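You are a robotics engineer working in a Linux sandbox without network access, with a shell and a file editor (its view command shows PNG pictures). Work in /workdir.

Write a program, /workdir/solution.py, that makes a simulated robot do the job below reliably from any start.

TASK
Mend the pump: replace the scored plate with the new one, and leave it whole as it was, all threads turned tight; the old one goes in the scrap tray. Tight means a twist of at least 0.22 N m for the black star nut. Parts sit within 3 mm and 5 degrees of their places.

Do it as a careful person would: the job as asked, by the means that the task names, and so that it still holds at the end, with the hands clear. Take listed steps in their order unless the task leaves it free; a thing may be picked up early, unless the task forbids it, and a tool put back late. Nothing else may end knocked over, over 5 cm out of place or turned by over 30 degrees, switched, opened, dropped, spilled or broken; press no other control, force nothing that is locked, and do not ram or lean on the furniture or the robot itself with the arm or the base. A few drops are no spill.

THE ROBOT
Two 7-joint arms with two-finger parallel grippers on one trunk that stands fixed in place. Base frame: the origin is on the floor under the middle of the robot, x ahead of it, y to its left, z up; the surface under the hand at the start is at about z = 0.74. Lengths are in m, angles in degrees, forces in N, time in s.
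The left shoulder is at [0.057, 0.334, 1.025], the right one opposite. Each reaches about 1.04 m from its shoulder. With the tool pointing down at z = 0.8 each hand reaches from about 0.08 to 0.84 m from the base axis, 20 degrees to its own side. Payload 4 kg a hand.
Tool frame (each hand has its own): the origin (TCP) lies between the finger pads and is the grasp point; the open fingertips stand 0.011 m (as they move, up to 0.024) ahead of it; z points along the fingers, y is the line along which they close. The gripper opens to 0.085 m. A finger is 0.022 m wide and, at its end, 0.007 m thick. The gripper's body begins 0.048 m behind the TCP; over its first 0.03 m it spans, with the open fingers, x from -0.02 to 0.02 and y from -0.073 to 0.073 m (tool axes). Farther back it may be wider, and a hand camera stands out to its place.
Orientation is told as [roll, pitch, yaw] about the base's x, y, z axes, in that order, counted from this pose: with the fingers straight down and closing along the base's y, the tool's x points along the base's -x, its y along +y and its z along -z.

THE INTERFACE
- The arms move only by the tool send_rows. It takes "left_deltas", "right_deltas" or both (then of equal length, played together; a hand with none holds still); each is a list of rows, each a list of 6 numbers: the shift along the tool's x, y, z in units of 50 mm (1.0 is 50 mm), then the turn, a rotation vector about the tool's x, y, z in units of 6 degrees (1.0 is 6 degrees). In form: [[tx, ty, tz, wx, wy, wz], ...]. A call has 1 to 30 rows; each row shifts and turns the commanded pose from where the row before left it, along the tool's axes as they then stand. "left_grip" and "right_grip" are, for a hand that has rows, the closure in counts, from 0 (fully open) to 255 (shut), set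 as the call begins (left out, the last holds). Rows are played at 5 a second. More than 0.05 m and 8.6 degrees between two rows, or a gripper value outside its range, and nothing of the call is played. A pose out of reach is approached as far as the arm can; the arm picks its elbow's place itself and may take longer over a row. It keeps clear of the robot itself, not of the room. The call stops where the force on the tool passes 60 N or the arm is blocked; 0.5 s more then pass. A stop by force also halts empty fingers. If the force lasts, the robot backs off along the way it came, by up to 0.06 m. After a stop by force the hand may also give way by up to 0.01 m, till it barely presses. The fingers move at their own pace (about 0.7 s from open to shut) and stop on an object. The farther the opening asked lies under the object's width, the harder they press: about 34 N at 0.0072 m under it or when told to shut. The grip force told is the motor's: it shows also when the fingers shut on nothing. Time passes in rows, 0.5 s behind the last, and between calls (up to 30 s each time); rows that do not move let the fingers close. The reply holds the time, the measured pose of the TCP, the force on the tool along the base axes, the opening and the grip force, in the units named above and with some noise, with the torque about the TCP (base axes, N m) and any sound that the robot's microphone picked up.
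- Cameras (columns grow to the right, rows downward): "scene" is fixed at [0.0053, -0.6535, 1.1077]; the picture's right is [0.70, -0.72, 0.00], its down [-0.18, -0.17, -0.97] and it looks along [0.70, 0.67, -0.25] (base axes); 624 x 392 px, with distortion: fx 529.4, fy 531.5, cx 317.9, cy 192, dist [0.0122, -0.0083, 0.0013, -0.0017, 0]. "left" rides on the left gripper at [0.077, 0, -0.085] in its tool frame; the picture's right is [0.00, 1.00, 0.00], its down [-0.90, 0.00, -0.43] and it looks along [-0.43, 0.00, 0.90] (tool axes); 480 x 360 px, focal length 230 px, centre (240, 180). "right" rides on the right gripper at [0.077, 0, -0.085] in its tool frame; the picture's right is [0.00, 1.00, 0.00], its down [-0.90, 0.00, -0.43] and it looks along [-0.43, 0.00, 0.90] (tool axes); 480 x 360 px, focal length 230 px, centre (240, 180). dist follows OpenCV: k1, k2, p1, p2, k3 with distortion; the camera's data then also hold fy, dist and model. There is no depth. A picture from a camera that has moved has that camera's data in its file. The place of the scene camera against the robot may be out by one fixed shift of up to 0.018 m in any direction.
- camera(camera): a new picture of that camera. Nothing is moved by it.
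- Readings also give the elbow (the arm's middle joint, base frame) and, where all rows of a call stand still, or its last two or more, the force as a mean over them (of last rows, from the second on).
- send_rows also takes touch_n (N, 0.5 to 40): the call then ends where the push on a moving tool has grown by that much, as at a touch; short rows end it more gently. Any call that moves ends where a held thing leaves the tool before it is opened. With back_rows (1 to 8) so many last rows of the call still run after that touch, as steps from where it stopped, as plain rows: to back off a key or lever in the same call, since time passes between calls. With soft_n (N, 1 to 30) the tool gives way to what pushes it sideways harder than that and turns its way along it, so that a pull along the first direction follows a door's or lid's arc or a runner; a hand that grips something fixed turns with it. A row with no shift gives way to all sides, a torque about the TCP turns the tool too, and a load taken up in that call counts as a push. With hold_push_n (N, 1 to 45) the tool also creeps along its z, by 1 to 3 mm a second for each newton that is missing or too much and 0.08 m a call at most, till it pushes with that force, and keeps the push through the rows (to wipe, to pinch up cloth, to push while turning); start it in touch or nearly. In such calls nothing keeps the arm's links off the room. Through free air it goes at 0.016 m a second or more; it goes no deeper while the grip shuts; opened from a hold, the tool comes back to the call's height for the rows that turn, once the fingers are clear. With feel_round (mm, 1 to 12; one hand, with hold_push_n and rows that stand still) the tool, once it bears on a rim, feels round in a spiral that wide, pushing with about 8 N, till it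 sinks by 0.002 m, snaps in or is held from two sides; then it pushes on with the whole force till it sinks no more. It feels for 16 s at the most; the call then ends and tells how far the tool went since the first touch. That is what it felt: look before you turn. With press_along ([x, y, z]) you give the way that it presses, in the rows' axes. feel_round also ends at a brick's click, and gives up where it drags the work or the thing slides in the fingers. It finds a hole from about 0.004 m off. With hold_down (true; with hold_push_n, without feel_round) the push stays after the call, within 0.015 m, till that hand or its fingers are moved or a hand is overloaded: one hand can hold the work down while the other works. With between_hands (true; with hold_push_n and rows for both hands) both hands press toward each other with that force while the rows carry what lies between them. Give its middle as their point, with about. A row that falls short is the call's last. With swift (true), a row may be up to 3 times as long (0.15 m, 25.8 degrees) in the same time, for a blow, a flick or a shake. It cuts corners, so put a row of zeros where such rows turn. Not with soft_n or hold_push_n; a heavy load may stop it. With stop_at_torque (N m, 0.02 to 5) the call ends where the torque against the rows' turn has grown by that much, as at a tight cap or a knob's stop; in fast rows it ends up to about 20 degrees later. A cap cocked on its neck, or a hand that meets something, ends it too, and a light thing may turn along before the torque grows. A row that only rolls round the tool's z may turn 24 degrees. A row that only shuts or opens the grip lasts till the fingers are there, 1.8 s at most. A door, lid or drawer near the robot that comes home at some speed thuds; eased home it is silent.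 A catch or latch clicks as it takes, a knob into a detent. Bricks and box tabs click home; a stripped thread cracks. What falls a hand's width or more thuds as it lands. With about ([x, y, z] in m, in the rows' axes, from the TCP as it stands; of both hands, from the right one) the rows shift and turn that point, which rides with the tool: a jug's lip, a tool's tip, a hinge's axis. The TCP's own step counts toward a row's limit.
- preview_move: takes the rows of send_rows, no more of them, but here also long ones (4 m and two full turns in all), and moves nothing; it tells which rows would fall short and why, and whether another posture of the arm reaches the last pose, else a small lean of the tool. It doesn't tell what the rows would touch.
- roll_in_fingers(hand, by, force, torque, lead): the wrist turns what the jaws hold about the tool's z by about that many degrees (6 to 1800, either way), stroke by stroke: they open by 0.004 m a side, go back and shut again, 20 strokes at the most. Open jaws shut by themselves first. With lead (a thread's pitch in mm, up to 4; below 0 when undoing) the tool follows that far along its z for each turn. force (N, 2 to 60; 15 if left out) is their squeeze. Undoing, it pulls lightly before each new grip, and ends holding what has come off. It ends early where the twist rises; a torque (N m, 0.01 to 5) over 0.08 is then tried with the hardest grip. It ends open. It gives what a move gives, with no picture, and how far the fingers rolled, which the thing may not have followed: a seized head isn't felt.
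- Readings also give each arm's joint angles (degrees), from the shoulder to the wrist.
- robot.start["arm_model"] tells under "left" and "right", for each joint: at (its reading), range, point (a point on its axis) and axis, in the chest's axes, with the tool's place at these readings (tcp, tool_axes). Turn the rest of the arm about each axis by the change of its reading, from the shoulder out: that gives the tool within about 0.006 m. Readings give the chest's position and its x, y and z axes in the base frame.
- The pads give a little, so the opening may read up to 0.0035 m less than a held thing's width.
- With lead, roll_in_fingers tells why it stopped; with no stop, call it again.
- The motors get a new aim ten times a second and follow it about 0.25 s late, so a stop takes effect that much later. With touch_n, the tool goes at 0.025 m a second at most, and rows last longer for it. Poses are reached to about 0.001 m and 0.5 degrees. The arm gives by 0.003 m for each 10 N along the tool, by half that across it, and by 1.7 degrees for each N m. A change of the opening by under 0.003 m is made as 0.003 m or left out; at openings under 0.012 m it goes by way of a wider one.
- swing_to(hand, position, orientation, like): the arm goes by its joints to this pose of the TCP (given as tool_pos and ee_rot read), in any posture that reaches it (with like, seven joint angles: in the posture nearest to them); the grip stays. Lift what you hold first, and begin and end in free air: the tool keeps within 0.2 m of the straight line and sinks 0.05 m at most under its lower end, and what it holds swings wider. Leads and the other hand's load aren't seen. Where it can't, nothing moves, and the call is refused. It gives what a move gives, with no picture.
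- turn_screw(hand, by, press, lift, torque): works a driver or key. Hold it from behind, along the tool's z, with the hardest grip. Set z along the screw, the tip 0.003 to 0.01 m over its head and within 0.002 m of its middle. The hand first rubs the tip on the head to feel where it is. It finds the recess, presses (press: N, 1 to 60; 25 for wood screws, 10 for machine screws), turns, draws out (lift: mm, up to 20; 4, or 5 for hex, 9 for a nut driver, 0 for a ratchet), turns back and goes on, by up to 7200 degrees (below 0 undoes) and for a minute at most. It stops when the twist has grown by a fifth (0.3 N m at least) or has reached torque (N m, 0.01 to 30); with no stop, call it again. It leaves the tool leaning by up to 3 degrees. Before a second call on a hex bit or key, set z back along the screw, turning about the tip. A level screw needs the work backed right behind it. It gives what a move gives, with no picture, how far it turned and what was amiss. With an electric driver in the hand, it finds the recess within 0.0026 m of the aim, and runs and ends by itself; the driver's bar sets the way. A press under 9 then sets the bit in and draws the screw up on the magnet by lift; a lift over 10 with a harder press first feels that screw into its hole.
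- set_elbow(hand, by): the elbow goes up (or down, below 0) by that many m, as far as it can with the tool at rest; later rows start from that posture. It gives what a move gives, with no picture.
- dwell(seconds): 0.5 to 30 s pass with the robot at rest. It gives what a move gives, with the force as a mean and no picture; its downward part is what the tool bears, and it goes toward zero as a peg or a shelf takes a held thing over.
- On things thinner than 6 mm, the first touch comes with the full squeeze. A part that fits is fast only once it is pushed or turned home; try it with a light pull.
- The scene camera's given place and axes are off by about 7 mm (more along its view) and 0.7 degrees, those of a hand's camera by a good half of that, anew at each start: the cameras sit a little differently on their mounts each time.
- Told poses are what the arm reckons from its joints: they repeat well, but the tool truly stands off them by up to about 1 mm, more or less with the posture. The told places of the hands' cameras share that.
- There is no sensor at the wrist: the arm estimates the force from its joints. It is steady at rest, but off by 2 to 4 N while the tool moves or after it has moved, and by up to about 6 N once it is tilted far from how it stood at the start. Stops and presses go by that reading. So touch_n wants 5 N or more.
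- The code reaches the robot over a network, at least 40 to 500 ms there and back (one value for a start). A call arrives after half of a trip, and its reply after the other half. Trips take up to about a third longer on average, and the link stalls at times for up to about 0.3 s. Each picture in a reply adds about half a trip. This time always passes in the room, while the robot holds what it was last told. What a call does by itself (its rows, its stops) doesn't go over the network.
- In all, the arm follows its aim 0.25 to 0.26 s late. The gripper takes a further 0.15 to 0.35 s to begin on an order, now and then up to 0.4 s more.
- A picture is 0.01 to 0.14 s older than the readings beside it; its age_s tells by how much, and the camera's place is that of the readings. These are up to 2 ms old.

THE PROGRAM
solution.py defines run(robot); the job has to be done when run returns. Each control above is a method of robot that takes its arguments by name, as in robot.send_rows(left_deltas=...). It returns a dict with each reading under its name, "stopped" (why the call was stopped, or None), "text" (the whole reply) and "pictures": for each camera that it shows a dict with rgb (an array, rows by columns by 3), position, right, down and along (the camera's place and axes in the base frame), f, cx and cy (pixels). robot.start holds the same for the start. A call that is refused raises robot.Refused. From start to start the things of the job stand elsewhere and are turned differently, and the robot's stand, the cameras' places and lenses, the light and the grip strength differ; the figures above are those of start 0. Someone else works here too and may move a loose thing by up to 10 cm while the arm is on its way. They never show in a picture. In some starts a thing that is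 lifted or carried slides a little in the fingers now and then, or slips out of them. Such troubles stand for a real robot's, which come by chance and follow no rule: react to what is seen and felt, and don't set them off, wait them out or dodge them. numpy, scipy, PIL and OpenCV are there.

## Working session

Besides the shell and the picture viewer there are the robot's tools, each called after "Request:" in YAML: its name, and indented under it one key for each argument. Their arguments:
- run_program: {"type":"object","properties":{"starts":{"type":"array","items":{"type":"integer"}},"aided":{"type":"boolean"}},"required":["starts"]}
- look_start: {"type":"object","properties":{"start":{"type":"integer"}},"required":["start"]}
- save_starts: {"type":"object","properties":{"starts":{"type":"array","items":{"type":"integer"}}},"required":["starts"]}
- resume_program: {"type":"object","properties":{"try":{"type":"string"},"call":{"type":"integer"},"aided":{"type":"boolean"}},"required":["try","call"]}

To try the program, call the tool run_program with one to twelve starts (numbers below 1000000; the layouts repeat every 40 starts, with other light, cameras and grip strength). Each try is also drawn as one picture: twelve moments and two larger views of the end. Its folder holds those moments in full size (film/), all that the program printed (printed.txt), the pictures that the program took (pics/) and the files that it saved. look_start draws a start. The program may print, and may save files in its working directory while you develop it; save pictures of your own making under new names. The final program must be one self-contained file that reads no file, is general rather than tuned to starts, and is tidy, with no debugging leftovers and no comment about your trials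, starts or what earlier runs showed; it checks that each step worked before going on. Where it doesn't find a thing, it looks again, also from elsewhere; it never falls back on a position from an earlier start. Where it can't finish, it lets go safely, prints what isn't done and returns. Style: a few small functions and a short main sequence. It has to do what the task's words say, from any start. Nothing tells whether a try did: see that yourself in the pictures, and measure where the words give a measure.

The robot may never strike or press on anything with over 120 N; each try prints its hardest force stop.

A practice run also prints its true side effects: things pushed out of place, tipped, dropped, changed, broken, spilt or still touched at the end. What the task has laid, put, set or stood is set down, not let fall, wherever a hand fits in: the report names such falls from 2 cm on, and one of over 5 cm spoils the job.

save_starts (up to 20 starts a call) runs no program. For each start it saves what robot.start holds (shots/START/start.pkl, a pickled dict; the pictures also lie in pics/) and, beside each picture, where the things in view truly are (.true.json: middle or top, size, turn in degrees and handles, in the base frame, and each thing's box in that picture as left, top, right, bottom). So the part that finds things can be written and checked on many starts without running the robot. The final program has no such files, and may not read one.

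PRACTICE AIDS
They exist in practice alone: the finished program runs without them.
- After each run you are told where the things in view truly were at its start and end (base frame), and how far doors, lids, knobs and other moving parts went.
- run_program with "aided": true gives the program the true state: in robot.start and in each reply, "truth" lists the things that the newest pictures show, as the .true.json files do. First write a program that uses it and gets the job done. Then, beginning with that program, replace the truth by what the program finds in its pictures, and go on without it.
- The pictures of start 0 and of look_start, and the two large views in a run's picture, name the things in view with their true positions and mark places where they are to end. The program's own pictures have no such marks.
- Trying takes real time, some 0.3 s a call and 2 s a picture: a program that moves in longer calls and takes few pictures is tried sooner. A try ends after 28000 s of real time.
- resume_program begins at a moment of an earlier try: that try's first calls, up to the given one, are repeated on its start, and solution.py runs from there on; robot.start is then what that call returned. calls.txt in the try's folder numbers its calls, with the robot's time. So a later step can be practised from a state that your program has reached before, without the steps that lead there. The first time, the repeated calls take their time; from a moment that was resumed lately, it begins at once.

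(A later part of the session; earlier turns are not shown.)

Request:
run_program:
  starts: [17,18,19,20,22,24,25,26,27,29,32,33]
  aided: true

```text
start 17: the program ran to its end; ended at 1074 s after 183 calls; force stops 0; side effects: none; picture: runs/024_start17/film.png
truly, at the start (base frame, m): new plate middle [0.491, 0.179, 0.745], turned 39.0 degrees; blue rotor middle [0.64, 0.137, 0.834], turned -90.0 degrees; blue rotor middle [0.64, 0.103, 0.834], turned -45.0 degrees; steel rotor housing middle [0.64, 0.12, 0.834], turned -90.0 degrees; clear pump cover middle [0.64, 0.12, 0.849], turned -90.0 degrees; black star nut middle [0.64, 0.17, 0.863], turned -90.0 degrees; black star nut middle [0.64, 0.07, 0.863], turned -90.0 degrees; scored plate middle [0.64, 0.12, 0.82], turned -90.0 degrees; pump scrap top [0.655, -0.18, 0.744], turned -62.0 degrees; scrap tray middle [0.655, -0.18, 0.755], turned -62.0 degrees; batter pump leaflet middle [0.852, 0.229, 0.873], turned -102.0 degrees
truly, at the end (base frame, m): new plate middle [0.491, 0.179, 0.745], turned 39.0 degrees; blue rotor middle [0.64, 0.137, 0.834], turned -90.0 degrees; blue rotor middle [0.64, 0.103, 0.834], turned -45.0 degrees; steel rotor housing middle [0.64, 0.12, 0.834], turned -90.0 degrees; clear pump cover middle [0.64, 0.12, 0.849], turned -90.0 degrees; black star nut middle [0.64, 0.17, 0.869], turned -28.0 degrees; black star nut middle [0.43, 0.28, 0.748], turned 121.0 degrees; scored plate middle [0.64, 0.12, 0.82], turned -90.0 degrees; pump scrap top [0.655, -0.18, 0.744], turned -62.0 degrees; scrap tray middle [0.655, -0.18, 0.755], turned -62.0 degrees
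Not done: a star nut did not come off.

start 18: the program ran to its end; ended at 2400 s after 916 calls; force stops 0; side effects: none; picture: runs/024_start18/film.png
truly, at the start (base frame, m): new plate middle [0.572, 0.215, 0.745], turned 47.0 degrees; blue rotor middle [0.64, 0.037, 0.834], turned -90.0 degrees; blue rotor middle [0.64, 0.003, 0.834], turned -45.0 degrees; steel rotor housing middle [0.64, 0.02, 0.834], turned -90.0 degrees; clear pump cover middle [0.64, 0.02, 0.849], turned -90.0 degrees; black star nut middle [0.64, 0.07, 0.863], turned -90.0 degrees; black star nut middle [0.64, -0.03, 0.863], turned -90.0 degrees; scored plate middle [0.64, 0.02, 0.82], turned -90.0 degrees; pump scrap top [0.646, -0.229, 0.744], turned -90.0 degrees; scrap tray middle [0.646, -0.229, 0.755], turned -90.0 degrees
truly, at the end (base frame, m): 
The pump is mended.

start 19: the program ran to its end; ended at 1961 s after 751 calls; force stops 0; side effects: none; picture: runs/024_start19/film.png
truly, at the start (base frame, m): new plate middle [0.64, 0.292, 0.745], turned -146.0 degrees; blue rotor middle [0.64, 0.037, 0.834], turned -90.0 degrees; blue rotor middle [0.64, 0.003, 0.834], turned -45.0 degrees; steel rotor housing middle [0.64, 0.02, 0.834], turned -90.0 degrees; clear pump cover middle [0.64, 0.02, 0.849], turned -90.0 degrees; black star nut middle [0.64, 0.07, 0.863], turned -90.0 degrees; black star nut middle [0.64, -0.03, 0.863], turned -90.0 degrees; scored plate middle [0.64, 0.02, 0.82], turned -90.0 degrees; pump scrap top [0.642, -0.259, 0.744], turned -119.0 degrees; scrap tray middle [0.642, -0.259, 0.755], turned -119.0 degrees
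truly, at the end (base frame, m): new plate middle [0.64, 0.02, 0.82], turned -91.0 degrees; blue rotor middle [0.64, 0.037, 0.834], turned -90.0 degrees; blue rotor middle [0.641, 0.003, 0.834], turned -45.0 degrees; steel rotor housing middle [0.641, 0.02, 0.834], turned -90.0 degrees; clear pump cover middle [0.64, 0.02, 0.849], turned -90.0 degrees; black star nut middle [0.64, 0.07, 0.863], turned 117.0 degrees; black star nut middle [0.64, -0.03, 0.863], turned -60.0 degrees; scored plate middle [0.641, -0.259, 0.749], turned -119.0 degrees; pump scrap top [0.642, -0.259, 0.744], turned -119.0 degrees; scrap tray middle [0.642, -0.259, 0.755], turned -119.0 degrees
The pump is mended.

start 20: the program ran to its end; ended at 1504 s after 484 calls; force stops 0; side effects: none; picture: runs/024_start20/film.png
truly, at the start (base frame, m): new plate middle [0.665, 0.293, 0.745], turned 154.0 degrees; blue rotor middle [0.69, 0.087, 0.834], turned -90.0 degrees; blue rotor middle [0.69, 0.053, 0.834], turned -45.0 degrees; steel rotor housing middle [0.69, 0.07, 0.834], turned -90.0 degrees; clear pump cover middle [0.69, 0.07, 0.849], turned -90.0 degrees; black star nut middle [0.69, 0.12, 0.863], turned -90.0 degrees; black star nut middle [0.69, 0.02, 0.863], turned -90.0 degrees; scored plate middle [0.69, 0.07, 0.82], turned -90.0 degrees; pump scrap top [0.634, -0.224, 0.744], turned -96.0 degrees; scrap tray middle [0.634, -0.224, 0.755], turned -96.0 degrees
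truly, at the end (base frame, m): new plate middle [0.689, 0.07, 0.82], turned 90.0 degrees; blue rotor middle [0.69, 0.087, 0.834], turned -90.0 degrees; blue rotor middle [0.691, 0.053, 0.834], turned -45.0 degrees; steel rotor housing middle [0.69, 0.071, 0.834], turned -90.0 degrees; clear pump cover middle [0.69, 0.07, 0.849], turned -90.0 degrees; black star nut middle [0.69, 0.12, 0.863], turned 52.0 degrees; black star nut middle [0.69, 0.02, 0.863], turned 50.0 degrees; scored plate middle [0.634, -0.224, 0.749], turned -96.0 degrees; pump scrap top [0.634, -0.224, 0.744], turned -96.0 degrees; scrap tray middle [0.634, -0.224, 0.755], turned -96.0 degrees
The pump is mended.

start 22: the program ran to its end; ended at 1523 s after 555 calls; force stops 0; side effects: none; picture: runs/024_start22/film.png
truly, at the start (base frame, m): new plate middle [0.522, 0.238, 0.745], turned 78.0 degrees; blue rotor middle [0.64, 0.037, 0.834], turned -90.0 degrees; blue rotor middle [0.64, 0.003, 0.834], turned -45.0 degrees; steel rotor housing middle [0.64, 0.02, 0.834], turned -90.0 degrees; clear pump cover middle [0.64, 0.02, 0.849], turned -90.0 degrees; black star nut middle [0.64, 0.07, 0.863], turned -90.0 degrees; black star nut middle [0.64, -0.03, 0.863], turned -90.0 degrees; scored plate middle [0.64, 0.02, 0.82], turned -90.0 degrees; pump scrap top [0.666, -0.255, 0.744], turned -117.0 degrees; scrap tray middle [0.666, -0.255, 0.755], turned -117.0 degrees; batter pump leaflet middle [0.867, 0.103, 0.873], turned -85.0 degrees
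truly, at the end (base frame, m): new plate middle [0.64, 0.02, 0.82], turned 90.0 degrees; blue rotor middle [0.64, 0.037, 0.834], turned -90.0 degrees; blue rotor middle [0.64, 0.003, 0.834], turned -45.0 degrees; steel rotor housing middle [0.64, 0.021, 0.834], turned -90.0 degrees; clear pump cover middle [0.64, 0.021, 0.849], turned -90.0 degrees; black star nut middle [0.64, 0.07, 0.863], turned 54.0 degrees; black star nut middle [0.64, -0.03, 0.863], turned 45.0 degrees; scored plate middle [0.667, -0.257, 0.749], turned -117.0 degrees; pump scrap top [0.666, -0.255, 0.744], turned -117.0 degrees; scrap tray middle [0.666, -0.255, 0.755], turned -117.0 degrees
The pump is mended.

start 24: the program ran to its end; ended at 1786 s after 662 calls; force stops 0; side effects: none; picture: runs/024_start24/film.png
truly, at the start (base frame, m): new plate middle [0.517, 0.176, 0.745], turned -42.0 degrees; blue rotor middle [0.64, 0.137, 0.834], turned -90.0 degrees; blue rotor middle [0.64, 0.103, 0.834], turned -45.0 degrees; steel rotor housing middle [0.64, 0.12, 0.834], turned -90.0 degrees; clear pump cover middle [0.64, 0.12, 0.849], turned -90.0 degrees; black star nut middle [0.64, 0.17, 0.863], turned -90.0 degrees; black star nut middle [0.64, 0.07, 0.863], turned -90.0 degrees; scored plate middle [0.64, 0.12, 0.82], turned -90.0 degrees; pump scrap top [0.642, -0.148, 0.744], turned -95.0 degrees; scrap tray middle [0.642, -0.148, 0.755], turned -95.0 degrees
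truly, at the end (base frame, m): new plate middle [0.64, 0.12, 0.82], turned -90.0 degrees; blue rotor middle [0.64, 0.137, 0.834], turned -90.0 degrees; blue rotor middle [0.64, 0.103, 0.834], turned -45.0 degrees; steel rotor housing middle [0.64, 0.119, 0.834], turned -90.0 degrees; clear pump cover middle [0.64, 0.119, 0.849], turned -90.0 degrees; black star nut middle [0.64, 0.17, 0.863], turned 46.0 degrees; black star nut middle [0.64, 0.07, 0.863], turned -9.0 degrees; scored plate middle [0.641, -0.148, 0.749], turned -95.0 degrees; pump scrap top [0.642, -0.148, 0.744], turned -95.0 degrees; scrap tray middle [0.642, -0.148, 0.755], turned -95.0 degrees
The pump is mended.

start 25: the program ran to its end; ended at 1948 s after 718 calls; force stops 0; side effects: none; picture: runs/024_start25/film.png
truly, at the start (base frame, m): new plate middle [0.607, 0.103, 0.745], turned -22.0 degrees; blue rotor middle [0.64, -0.013, 0.834], turned -90.0 degrees; blue rotor middle [0.64, -0.047, 0.834], turned -45.0 degrees; steel rotor housing middle [0.64, -0.03, 0.834], turned -90.0 degrees; clear pump cover middle [0.64, -0.03, 0.849], turned -90.0 degrees; black star nut middle [0.64, 0.02, 0.863], turned -90.0 degrees; black star nut middle [0.64, -0.08, 0.863], turned -90.0 degrees; scored plate middle [0.64, -0.03, 0.82], turned -90.0 degrees; pump scrap top [0.639, -0.288, 0.744], turned -62.0 degrees; scrap tray middle [0.639, -0.288, 0.755], turned -62.0 degrees
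truly, at the end (base frame, m): new plate middle [0.64, -0.029, 0.82], turned -90.0 degrees; blue rotor middle [0.64, -0.013, 0.834], turned -90.0 degrees; blue rotor middle [0.64, -0.046, 0.834], turned -45.0 degrees; steel rotor housing middle [0.64, -0.03, 0.834], turned -90.0 degrees; clear pump cover middle [0.64, -0.03, 0.849], turned -89.0 degrees; black star nut middle [0.64, 0.02, 0.863], turned -65.0 degrees; black star nut middle [0.64, -0.08, 0.863], turned -129.0 degrees; scored plate middle [0.641, -0.288, 0.749], turned 118.0 degrees; pump scrap top [0.639, -0.288, 0.744], turned -62.0 degrees; scrap tray middle [0.639, -0.288, 0.755], turned -62.0 degrees
The pump is mended.

start 26: the program ran to its end; ended at 2633 s after 910 calls; force stops 0; side effects: pump nut1 on the floor; picture: runs/024_start26/film.png
truly, at the start (base frame, m): new plate middle [0.533, 0.199, 0.745], turned 49.0 degrees; blue rotor middle [0.64, 0.037, 0.834], turned -90.0 degrees; blue rotor middle [0.64, 0.003, 0.834], turned -45.0 degrees; steel rotor housing middle [0.64, 0.02, 0.834], turned -90.0 degrees; clear pump cover middle [0.64, 0.02, 0.849], turned -90.0 degrees; black star nut middle [0.64, 0.07, 0.863], turned -90.0 degrees; black star nut middle [0.64, -0.03, 0.863], turned -90.0 degrees; scored plate middle [0.64, 0.02, 0.82], turned -90.0 degrees; pump scrap top [0.756, -0.242, 0.744], turned -130.0 degrees
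truly, at the end (base frame, m): new plate middle [0.64, 0.02, 0.82], turned 90.0 degrees; blue rotor middle [0.64, 0.038, 0.834], turned -90.0 degrees; blue rotor middle [0.64, 0.004, 0.834], turned -45.0 degrees; steel rotor housing middle [0.64, 0.02, 0.834], turned -91.0 degrees; clear pump cover middle [0.639, 0.02, 0.849], turned -90.0 degrees; black star nut middle [0.409, 0.121, 0.748], turned 126.0 degrees; scored plate middle [0.753, -0.243, 0.749], turned -129.0 degrees; pump scrap top [0.756, -0.242, 0.744], turned -130.0 degrees; scrap tray middle [0.756, -0.242, 0.755], turned -130.0 degrees
Not done: the star nut was not found.

start 27: the program ran to its end; ended at 2533 s after 1026 calls; force stops 0; side effects: none; picture: runs/024_start27/film.png
truly, at the start (base frame, m): new plate middle [0.585, 0.173, 0.745], turned -119.0 degrees; blue rotor middle [0.64, -0.013, 0.834], turned -90.0 degrees; blue rotor middle [0.64, -0.047, 0.834], turned -45.0 degrees; steel rotor housing middle [0.64, -0.03, 0.834], turned -90.0 degrees; clear pump cover middle [0.64, -0.03, 0.849], turned -90.0 degrees; black star nut middle [0.64, 0.02, 0.863], turned -90.0 degrees; black star nut middle [0.64, -0.08, 0.863], turned -90.0 degrees; scored plate middle [0.64, -0.03, 0.82], turned -90.0 degrees; pump scrap top [0.668, -0.333, 0.744], turned -79.0 degrees; scrap tray middle [0.668, -0.333, 0.755], turned -79.0 degrees
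truly, at the end (base frame, m): new plate middle [0.64, -0.03, 0.82], turned -90.0 degrees; blue rotor middle [0.64, -0.013, 0.834], turned -90.0 degrees; blue rotor middle [0.641, -0.047, 0.834], turned -45.0 degrees; steel rotor housing middle [0.64, -0.03, 0.834], turned -90.0 degrees; clear pump cover middle [0.64, -0.029, 0.849], turned -90.0 degrees; black star nut middle [0.64, 0.02, 0.863], turned -66.0 degrees; black star nut middle [0.64, -0.08, 0.863], turned -66.0 degrees; scored plate middle [0.681, -0.327, 0.749], turned -80.0 degrees; pump scrap top [0.668, -0.333, 0.744], turned -79.0 degrees; scrap tray middle [0.668, -0.333, 0.755], turned -79.0 degrees
The pump is mended.

start 29: the program ran to its end; ended at 1990 s after 664 calls; force stops 0; side effects: none; picture: runs/024_start29/film.png
truly, at the start (base frame, m): new plate middle [0.687, 0.22, 0.745], turned 59.0 degrees; blue rotor middle [0.69, -0.013, 0.834], turned -90.0 degrees; blue rotor middle [0.69, -0.047, 0.834], turned -45.0 degrees; steel rotor housing middle [0.69, -0.03, 0.834], turned -90.0 degrees; clear pump cover middle [0.69, -0.03, 0.849], turned -90.0 degrees; black star nut middle [0.69, 0.02, 0.863], turned -90.0 degrees; black star nut middle [0.69, -0.08, 0.863], turned -90.0 degrees; scored plate middle [0.69, -0.03, 0.82], turned -90.0 degrees; pump scrap top [0.651, -0.273, 0.744], turned -69.0 degrees
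truly, at the end (base frame, m): new plate middle [0.69, -0.03, 0.82], turned 91.0 degrees; blue rotor middle [0.69, -0.013, 0.834], turned -90.0 degrees; blue rotor middle [0.69, -0.047, 0.834], turned -44.0 degrees; steel rotor housing middle [0.69, -0.03, 0.834], turned -90.0 degrees; clear pump cover middle [0.69, -0.03, 0.849], turned -90.0 degrees; black star nut middle [0.69, 0.02, 0.863], turned 60.0 degrees; black star nut middle [0.69, -0.08, 0.863], turned -128.0 degrees; scored plate middle [0.653, -0.276, 0.749], turned -69.0 degrees; pump scrap top [0.651, -0.273, 0.744], turned -69.0 degrees; scrap tray middle [0.651, -0.273, 0.755], turned -69.0 degrees
The pump is mended.

start 32: the program ran to its end; ended at 1889 s after 688 calls; force stops 1, the hardest at 60 N; side effects: none; picture: runs/024_start32/film.png
truly, at the start (base frame, m): new plate middle [0.615, 0.178, 0.745], turned -139.0 degrees; blue rotor middle [0.64, 0.037, 0.834], turned -90.0 degrees; blue rotor middle [0.64, 0.003, 0.834], turned -45.0 degrees; steel rotor housing middle [0.64, 0.02, 0.834], turned -90.0 degrees; clear pump cover middle [0.64, 0.02, 0.849], turned -90.0 degrees; black star nut middle [0.64, 0.07, 0.863], turned -90.0 degrees; black star nut middle [0.64, -0.03, 0.863], turned -90.0 degrees; scored plate middle [0.64, 0.02, 0.82], turned -90.0 degrees; pump scrap top [0.8, -0.222, 0.744], turned -75.0 degrees
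truly, at the end (base frame, m): new plate middle [0.639, 0.02, 0.82], turned -90.0 degrees; blue rotor middle [0.64, 0.037, 0.834], turned -90.0 degrees; blue rotor middle [0.64, 0.003, 0.834], turned -44.0 degrees; steel rotor housing middle [0.639, 0.02, 0.834], turned -90.0 degrees; clear pump cover middle [0.639, 0.021, 0.849], turned -90.0 degrees; black star nut middle [0.64, 0.07, 0.863], turned -126.0 degrees; black star nut middle [0.64, -0.03, 0.863], turned -71.0 degrees; scored plate middle [0.803, -0.222, 0.749], turned -76.0 degrees; pump scrap top [0.8, -0.222, 0.744], turned -75.0 degrees
The pump is mended.

start 33: the program ran to its end; ended at 2141 s after 788 calls; force stops 0; side effects: none; picture: runs/024_start33/film.png
truly, at the start (base frame, m): new plate middle [0.55, 0.15, 0.745], turned -19.0 degrees; blue rotor middle [0.64, 0.037, 0.834], turned -90.0 degrees; blue rotor middle [0.64, 0.003, 0.834], turned -45.0 degrees; steel rotor housing middle [0.64, 0.02, 0.834], turned -90.0 degrees; clear pump cover middle [0.64, 0.02, 0.849], turned -90.0 degrees; black star nut middle [0.64, 0.07, 0.863], turned -90.0 degrees; black star nut middle [0.64, -0.03, 0.863], turned -90.0 degrees; scored plate middle [0.64, 0.02, 0.82], turned -90.0 degrees; pump scrap top [0.681, -0.223, 0.744], turned -126.0 degrees; scrap tray middle [0.681, -0.223, 0.755], turned -126.0 degrees
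truly, at the end (base frame, m): new plate middle [0.64, 0.02, 0.82], turned 90.0 degrees; blue rotor middle [0.64, 0.037, 0.834], turned -93.0 degrees; blue rotor middle [0.64, 0.003, 0.834], turned -45.0 degrees; steel rotor housing middle [0.64, 0.021, 0.834], turned -90.0 degrees; clear pump cover middle [0.64, 0.021, 0.849], turned -90.0 degrees; black star nut middle [0.64, 0.07, 0.863], turned 52.0 degrees; black star nut middle [0.64, -0.03, 0.863], turned 50.0 degrees; scored plate middle [0.68, -0.225, 0.749], turned -126.0 degrees; pump scrap top [0.681, -0.223, 0.744], turned -126.0 degrees; scrap tray middle [0.681, -0.223, 0.755], turned -126.0 degrees
The pump is mended.
```

```bash
cd /workdir; ls; ls runs | tail -15; wc -l src/*; cat lg.sh; cat build.sh
```

```text
ba.pkl
ba.py
build.sh
core.py
dev.py
dev_drop.py
dev_inj.py
dev_tour.py
drops.txt
dv.py
ed.py
ev1.py
ev2.py
fing.py
geo.py
layouts.pkl
lg.sh
lib0.py
log.txt
mont.py
old
pics
runs
shots
solution.py
src
start0
t1.py
t10.py
t11.py
t12.py
t13.py
t14.py
t2.py
t3.py
t4.py
t5.py
t6.py
t7.py
t8.py
t9.py
v
vis.py
x.py
023_start7
023_start8
023_start9
024_start17
024_start18
024_start19
024_start20
024_start22
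024_start24
024_start25
024_start26
024_start27
024_start29
024_start32
024_start33
  121 src/a_geom.py
  186 src/b_vision.py
   45 src/c_hand.py
  150 src/d_arm.py
  369 src/e_bench.py
  301 src/f_skills.py
 1172 total
#!/bin/bash
sed -e "s/, 'stopped in row.*//; s/\[ */[/g; s/\([^] ]\)  */\1 /g; s/; the commanded pose.*//; s/stopped in row [0-9]* //" runs/$1/log.txt | grep -v "changed by as much" | sed -e "s/ sure \[\([0-9.]*\), \([0-9.]*\), \([0-9.]*\), \([0-9.]*\)[^]]*\]/ s\1,\4/; s/ inv0//" | grep -v "strangers.*\[\]$\|set_elbow\|ELBOW.*at \[\(46\|47\|63\)\|fit_mount\|fingers rolled" | cut -c1-${2:-170}
#!/bin/bash
# ./build.sh [extra files appended]
cd /workdir; cat src/*.py > core.py; cat core.py "$@" > solution.py; python3 -c "import solution"
```

```bash
cd /workdir; cat src/f_skills.py
```

```text
# ---------------------------------------------------------------- handling the parts

TIGHT = 0.4  # N m at the wrist


def over_pegs(part, frame):
    """How far above a pose on the pump a part is free of its studs or shaft."""
    pegs = ROTOR_TOP if part.shape is ROTOR else STUD_TOP
    return max(0, pegs + part.shape.height - frame[2, 3])


def behind_pump(bench, points):
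    """How far points reach into the space where the leaflet leans."""
    return np.max(points[:, 0] - bench.pump[0, 3] - 0.08 - 0.5 * (points[:, 2] - TABLE), initial=0)


def plan_grip(bench, arm, part):
    """The grip and opening that leave the most room round the hand, and that room."""
    shape = part.shape
    if part.on_pegs():
        return tool_for(arm, shape, part.pose), shape.width + (0.008 if shape is ROTOR else 0.014), 1
    shifts = np.arange(-0.04, 0.041, 0.01) if shape.outline is SLAB else [0]
    options = []
    for (rank, frame), shift, lift, spare in product(enumerate(turns_of(arm, shape, part.pose)), shifts,
                                                     (0, shape.boss or 0.003), (0.016, 0.008)):
        tool = arm.leaning(frame @ pose((shift, 0, lift)) @ grip_on(shape))
        hand = hand_points(shape.width + spare)
        points = apply(tool, np.vstack([hand, hand - [0, 0, 0.02]]))
        beside, above = bench.distances(points, part)
        room = np.maximum(beside, 3 * above + 0.003).min()
        twisted = abs(wrap(heading(frame) - 120 * arm.sign)) > 145
        merit = (min(room, 0.008) - 0.05 * abs(shift) - 0.5 * lift + 0.1 * spare - 0.0002 * rank
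                 - 0.1 * behind_pump(bench, points) - twisted)
        options.append((merit, tool, shape.width + spare, room))
    return max(options, key=lambda option: option[0])[1:]


def way_out(bench, part):
    """The shift along the table that frees a part best, and tips it if it is on edge."""
    rim, normal = apply(part.pose, part.shape.rim[::3, :3]), part.pose[:2, 2]

    def merit(way):
        squeeze = min(bench.room(rim + share * way, part).min() for share in (0.25, 0.5, 0.75, 1))
        return (min(bench.elbow_room(part, pose(way) @ part.pose), 0.03) + 3 * min(squeeze + 0.002, 0)
                + min(abs(way[:2] @ normal), 0.05) * abs(way[:2] @ normal) / norm(way)
                - 0.05 * norm(way) - 0.3 * behind_pump(bench, rim + way))

    ways = product(range(0, 360, 15), (0.025, 0.05, 0.08, 0.12))
    return max((apply(pose(yaw=turn), (length, 0, 0)) for turn, length in ways), key=merit)


def drag(bench, arm, part):
    """With the shut fingertips, press on a part and draw it into the open, or push it off its edge."""
    way, hand = way_out(bench, part), hand_points(0)
    top = apply(part.pose, part.shape.rim[:, :3])[:, 2].max()
    tip, stroke, press = apply(part.pose, part.shape.core).mean(axis=0) - [0, 0, 0.005], way, {"hold_push_n": 8}
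    run_up = np.append(tip[:2], top - 0.007) - 0.03 * way / norm(way)
    if tilt(part.pose) > 80 and bench.room(run_up + hand * [1, 1, -1] + [0, 0, fingertip(0)], part).min() > 0.003:
        tip, stroke, press = run_up, 0.06 * way / norm(way), {}

    def merit(tool):
        points = apply(tool, hand) + [0, 0, 0.015]
        room = bench.room(np.vstack([points, points + stroke]), part).min()
        return min(room, 0.01) - 0.1 * behind_pump(bench, points)

    tool = max((pose(tip + [0, 0, fingertip(0)], yaw * arm.sign) @ DOWN for yaw in range(0, 241, 15)), key=merit)
    above = raised(tool, top + 0.025 - tip[2])
    arm.open_to(0)
    bench.travel(arm, raised(above, max(0, bench.clear_height(hand, above, part) - above[2, 3])))
    arm.feel_to(tool, 6)
    arm.move(arm.leaning(pose(stroke) @ arm.tool), 0.005, **press)
    part.pose = pose(way) @ part.pose


def roll(arm, **options):
    arm.reply = arm.robot.roll_in_fingers(hand=arm.side, **options)
    return arm.reply["stopped"] or ""


def pick(bench, arm, part, tool, gap):
    """Close on a part, undo it if it is a nut on its stud, and lift it clear."""
    arm.open_to(gap)
    bench.travel(arm, tool @ pose((0, 0, -HOVER)))
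    if arm.feel_to(tool @ pose((0, 0, -0.02)), still=1) > 0.003 or arm.feel_to(tool) > 0.003:
        raise Lost("the fingers met something")
    hold = inv(arm.tool) @ part.pose
    hold = hold @ pose(yaw=-round(wrap(heading(DOWN @ hold)) / part.shape.period) * part.shape.period)
    if part.shape is NUT and part.on_pegs():
        if not any("come off" in roll(arm, by=-1800, lead=-1, force=30) for _ in range(6)):
            raise Failed("a star nut did not come off")
    if not arm.shut_on(part, hold):
        raise Lost("the jaws missed it")
    on_pump = apart(part.pose, bench.pump) < 0.07 and part.pose[2, 3] > PLATE_TOP - 0.005
    arm.rise(0.004 + on_pump * over_pegs(part, arm.tool @ hold), 0.005)
    arm.rise(0.015 if on_pump else 0.03)


def turn_over(bench, giver):
    """Pass a nut to the other hand, face to face, which turns it over; gives the hand that has it."""
    part, taker = giver.part, bench.other_arm(giver)

    def facing(arm, side, lean):
        return pose((0.44, side * arm.sign, 0.87), roll=-lean * arm.sign) @ pose(yaw=40 + 40 * arm.sign) @ DOWN

    bench.travel(giver, facing(giver, 0.12, 0))
    giver.move(facing(giver, 0.02, 90), still=2)
    taker.open_to(0.052)
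    taker.move(facing(taker, 0.08, 90))
    top = apply(giver.tool @ giver.hold, (0, 0, NUT.boss - NUT.height))
    grip = pose(top - taker.tool[:3, 3]) @ taker.tool @ inv(DOWN) @ grip_on(NUT)
    taker.move(grip @ pose((0, 0, -0.025)), 0.01, still=2)
    taker.feel_to(grip)
    if taker.shut_on(part, inv(grip_on(NUT))):
        giver.let_go(0.052)
        part.inverted = False
    holder = taker if taker.part else giver
    bench.other_arm(holder).back_off(0.07)
    return holder


def fetch(bench, part, arm):
    """Take a part from wherever it is, with the given arm if that reaches; gives the arm that has it."""
    arm = arm if part.on_pegs() or bench.reaches(arm, part.pose) else bench.nearest_arm(part.pose)
    for _ in range(3 * (tilt(part.pose) < 45)):
        thought = part.pose
        if not look(bench, arm, part, thought, level(plan_grip(bench, arm, part)[0] @ DOWN) @ DOWN):
            raise Lost("it is not where it was")
        if norm((part.pose - thought)[:3, 3]) < 0.008:
            break
    tool, gap, room = plan_grip(bench, arm, part)
    if room < 0.002 or tilt(part.pose) > 45:
        drag(bench, arm, part)
        raise Lost("it had to be moved for a grip")
    pick(bench, arm, part, tool, gap)
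    return turn_over(bench, arm) if part.inverted else arm


def holds_squarely(arm):
    off = arm.hold @ grip_on(arm.part.shape)
    return abs(off[0, 3]) < 0.012 and abs(off[2, 3]) < 0.0025 and tilt(off) < 3 and not arm.part.inverted


def look_in_hand(arm):
    """Measure how the held part sits between the fingers."""
    part, view, thought = arm.part, arm.view(), arm.tool @ arm.hold
    guess, _ = scan(view, part.shape, thought, 0.012)[0]
    turn = heading(inv(thought) @ guess)
    guess = guess @ pose(yaw=wrap(turn, part.shape.period) - turn)
    frame, sure = max((part.fit([view], start, HELD) for start in (thought, guess)), key=lambda fit: fit[1])
    if sure > 1.2:
        arm.hold = inv(arm.tool) @ frame


def carry_over(bench, arm, goal, height):
    """Bring the held part over a goal; gives the like-looking goal that suits the arm."""
    goal = turns_of(arm, arm.part.shape, goal)[0]
    bench.travel(arm, raised(goal, height) @ inv(arm.hold))
    look_in_hand(arm)
    return goal


def lower(arm, goal, stages=()):
    """Lower the held part onto a goal, settling at some heights; gives how far it stays above."""
    tool = goal @ inv(arm.hold)
    if all(arm.feel_to(raised(tool, height), still=2) < 0.003 for height in stages):
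        arm.feel_to(raised(tool, -0.008), 6)
    return (arm.tool @ arm.hold - goal)[2, 3]


def release(arm):
    arm.let_go(arm.part.shape.width + 0.009)
    arm.back_off(HOVER)


def park(bench, arm, takers):
    """Set the held part down on the table, where the takers reach it."""
    part, refused = arm.part, []
    while len(refused) < 4:
        spot = carry_over(bench, arm, bench.free_spot(part, takers, refused), 0.035)
        if lower(arm, spot) < 0.007:
            release(arm)
            part.pose = pose((*part.pose[:2, 3], spot[2, 3]), heading(part.pose))
            return
        refused.append(spot)
        arm.rise(0.03)
    raise Failed("no free place was found on the table")


def lay_in_tray(bench, arm):
    tray = level(bench.tray.pose)
    goal = carry_over(bench, arm, raised(tray, TRAY_FLOOR + PLATE.height - tray[2, 3]), 0.06)
    if lower(arm, goal) < 0.014:
        release(arm)
    else:
        arm.rise(0.06)


def seat(bench, arm):
    """Fit the held part in its place on the pump and look at it there, or else lift it off again."""
    part = arm.part
    free, allowed = over_pegs(part, part.home), 0.0073 if part.shape is NUT else 0.0025
    goal = carry_over(bench, arm, part.home, free + 0.015)
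    above = lower(arm, goal, free + np.array([0.008, 0.004, 0.002]))
    for _ in range(4):
        if above > allowed:
            arm.send([[0.0] * 6] * 5, hold_push_n=10, feel_round=2.5)
            above = (arm.tool @ arm.hold - goal)[2, 3]
    if above > allowed:
        arm.rise(max(0, free - above) + 0.015, 0.005)
        return
    tight = True
    if part.shape is NUT:
        arm.part = None
        tight = any("torque" in roll(arm, by=1800, lead=1, force=20, torque=TIGHT) for _ in range(5))
        arm.back_off(HOVER)
    else:
        release(arm)
    part.pose = goal
    find(bench, part, arm)
    if part.seated() and not tight:
        raise Failed("a star nut did not get tight")


def handle(bench, part, arm, deliver, done):
    """Fetch a part and deliver it with an arm, by way of the table if need be, until that is done."""
    for _ in range(12):
        try:
            holder = fetch(bench, part, arm)
            if deliver and holder is arm and holds_squarely(arm):
                deliver(bench, arm)
            if holder.part:
                park(bench, holder, [holder, arm])
        except Lost:
            for hand in bench.arms:
                if apart(hand.tool, hand.rest) > 0.03:
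                    hand.back_off(HOVER)
            search(bench, part, part.pose)
        if done():
            return
    raise Failed(f"the {part.name} could not be put in its place")


# ---------------------------------------------------------------- the job

def take_off(bench, part):
    handle(bench, part, part.arm, None, part.on_table)


def put_on(bench, part):
    handle(bench, part, part.arm, seat, part.seated)


def in_tray(bench, plate):
    """Look at the tray; tells whether the plate lies in it."""
    arm = bench.nearest_arm(bench.tray.pose)
    was_near = apart(plate.pose, bench.tray.pose) < 0.12
    find(bench, bench.tray, arm)
    if was_near:
        find(bench, plate, arm)
    corners = apply(inv(bench.tray.pose) @ plate.pose, PLATE.rim[:, :3])
    return (abs(corners[:, :2]) < [0.086, 0.056]).all() and corners[:, 2].max() < -0.005


def scrap(bench, plate):
    arm = bench.nearest_arm(bench.tray.pose)
    if not bench.reaches(arm, plate.pose):
        handle(bench, plate, plate.arm, lambda bench, holder: park(bench, holder, bench.arms), plate.on_table)
    handle(bench, plate, arm, lay_in_tray, lambda: in_tray(bench, plate))


def clear_hands(bench):
    """Set down what is still held, and take both hands away."""
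    for arm in sorted(bench.arms, key=lambda arm: -apart(arm.tool, arm.rest)):
        try:
            if arm.part:
                park(bench, arm, [arm])
            bench.travel(arm, arm.rest)
        except (Failed, Lost, arm.robot.Refused) as trouble:
            print(f"The {arm.side} hand is not clear: {trouble}.")


def run(robot):
    bench = Bench(robot)
    try:
        survey(bench)
        for part in (*bench.nuts, bench.cover, bench.housing):
            take_off(bench, part)
        find_rotors(bench)
        for rotor in bench.rotors:
            take_off(bench, rotor)
        scrap(bench, bench.old_plate)
        for part in (bench.new_plate, *bench.rotors[::-1], bench.housing, bench.cover, *bench.nuts):
            put_on(bench, part)
        if not in_tray(bench, bench.old_plate):
            scrap(bench, bench.old_plate)
        print("The pump is mended.")
    except (Failed, robot.Refused) as trouble:
        print(f"Not done: {trouble}.")
    clear_hands(bench)
```

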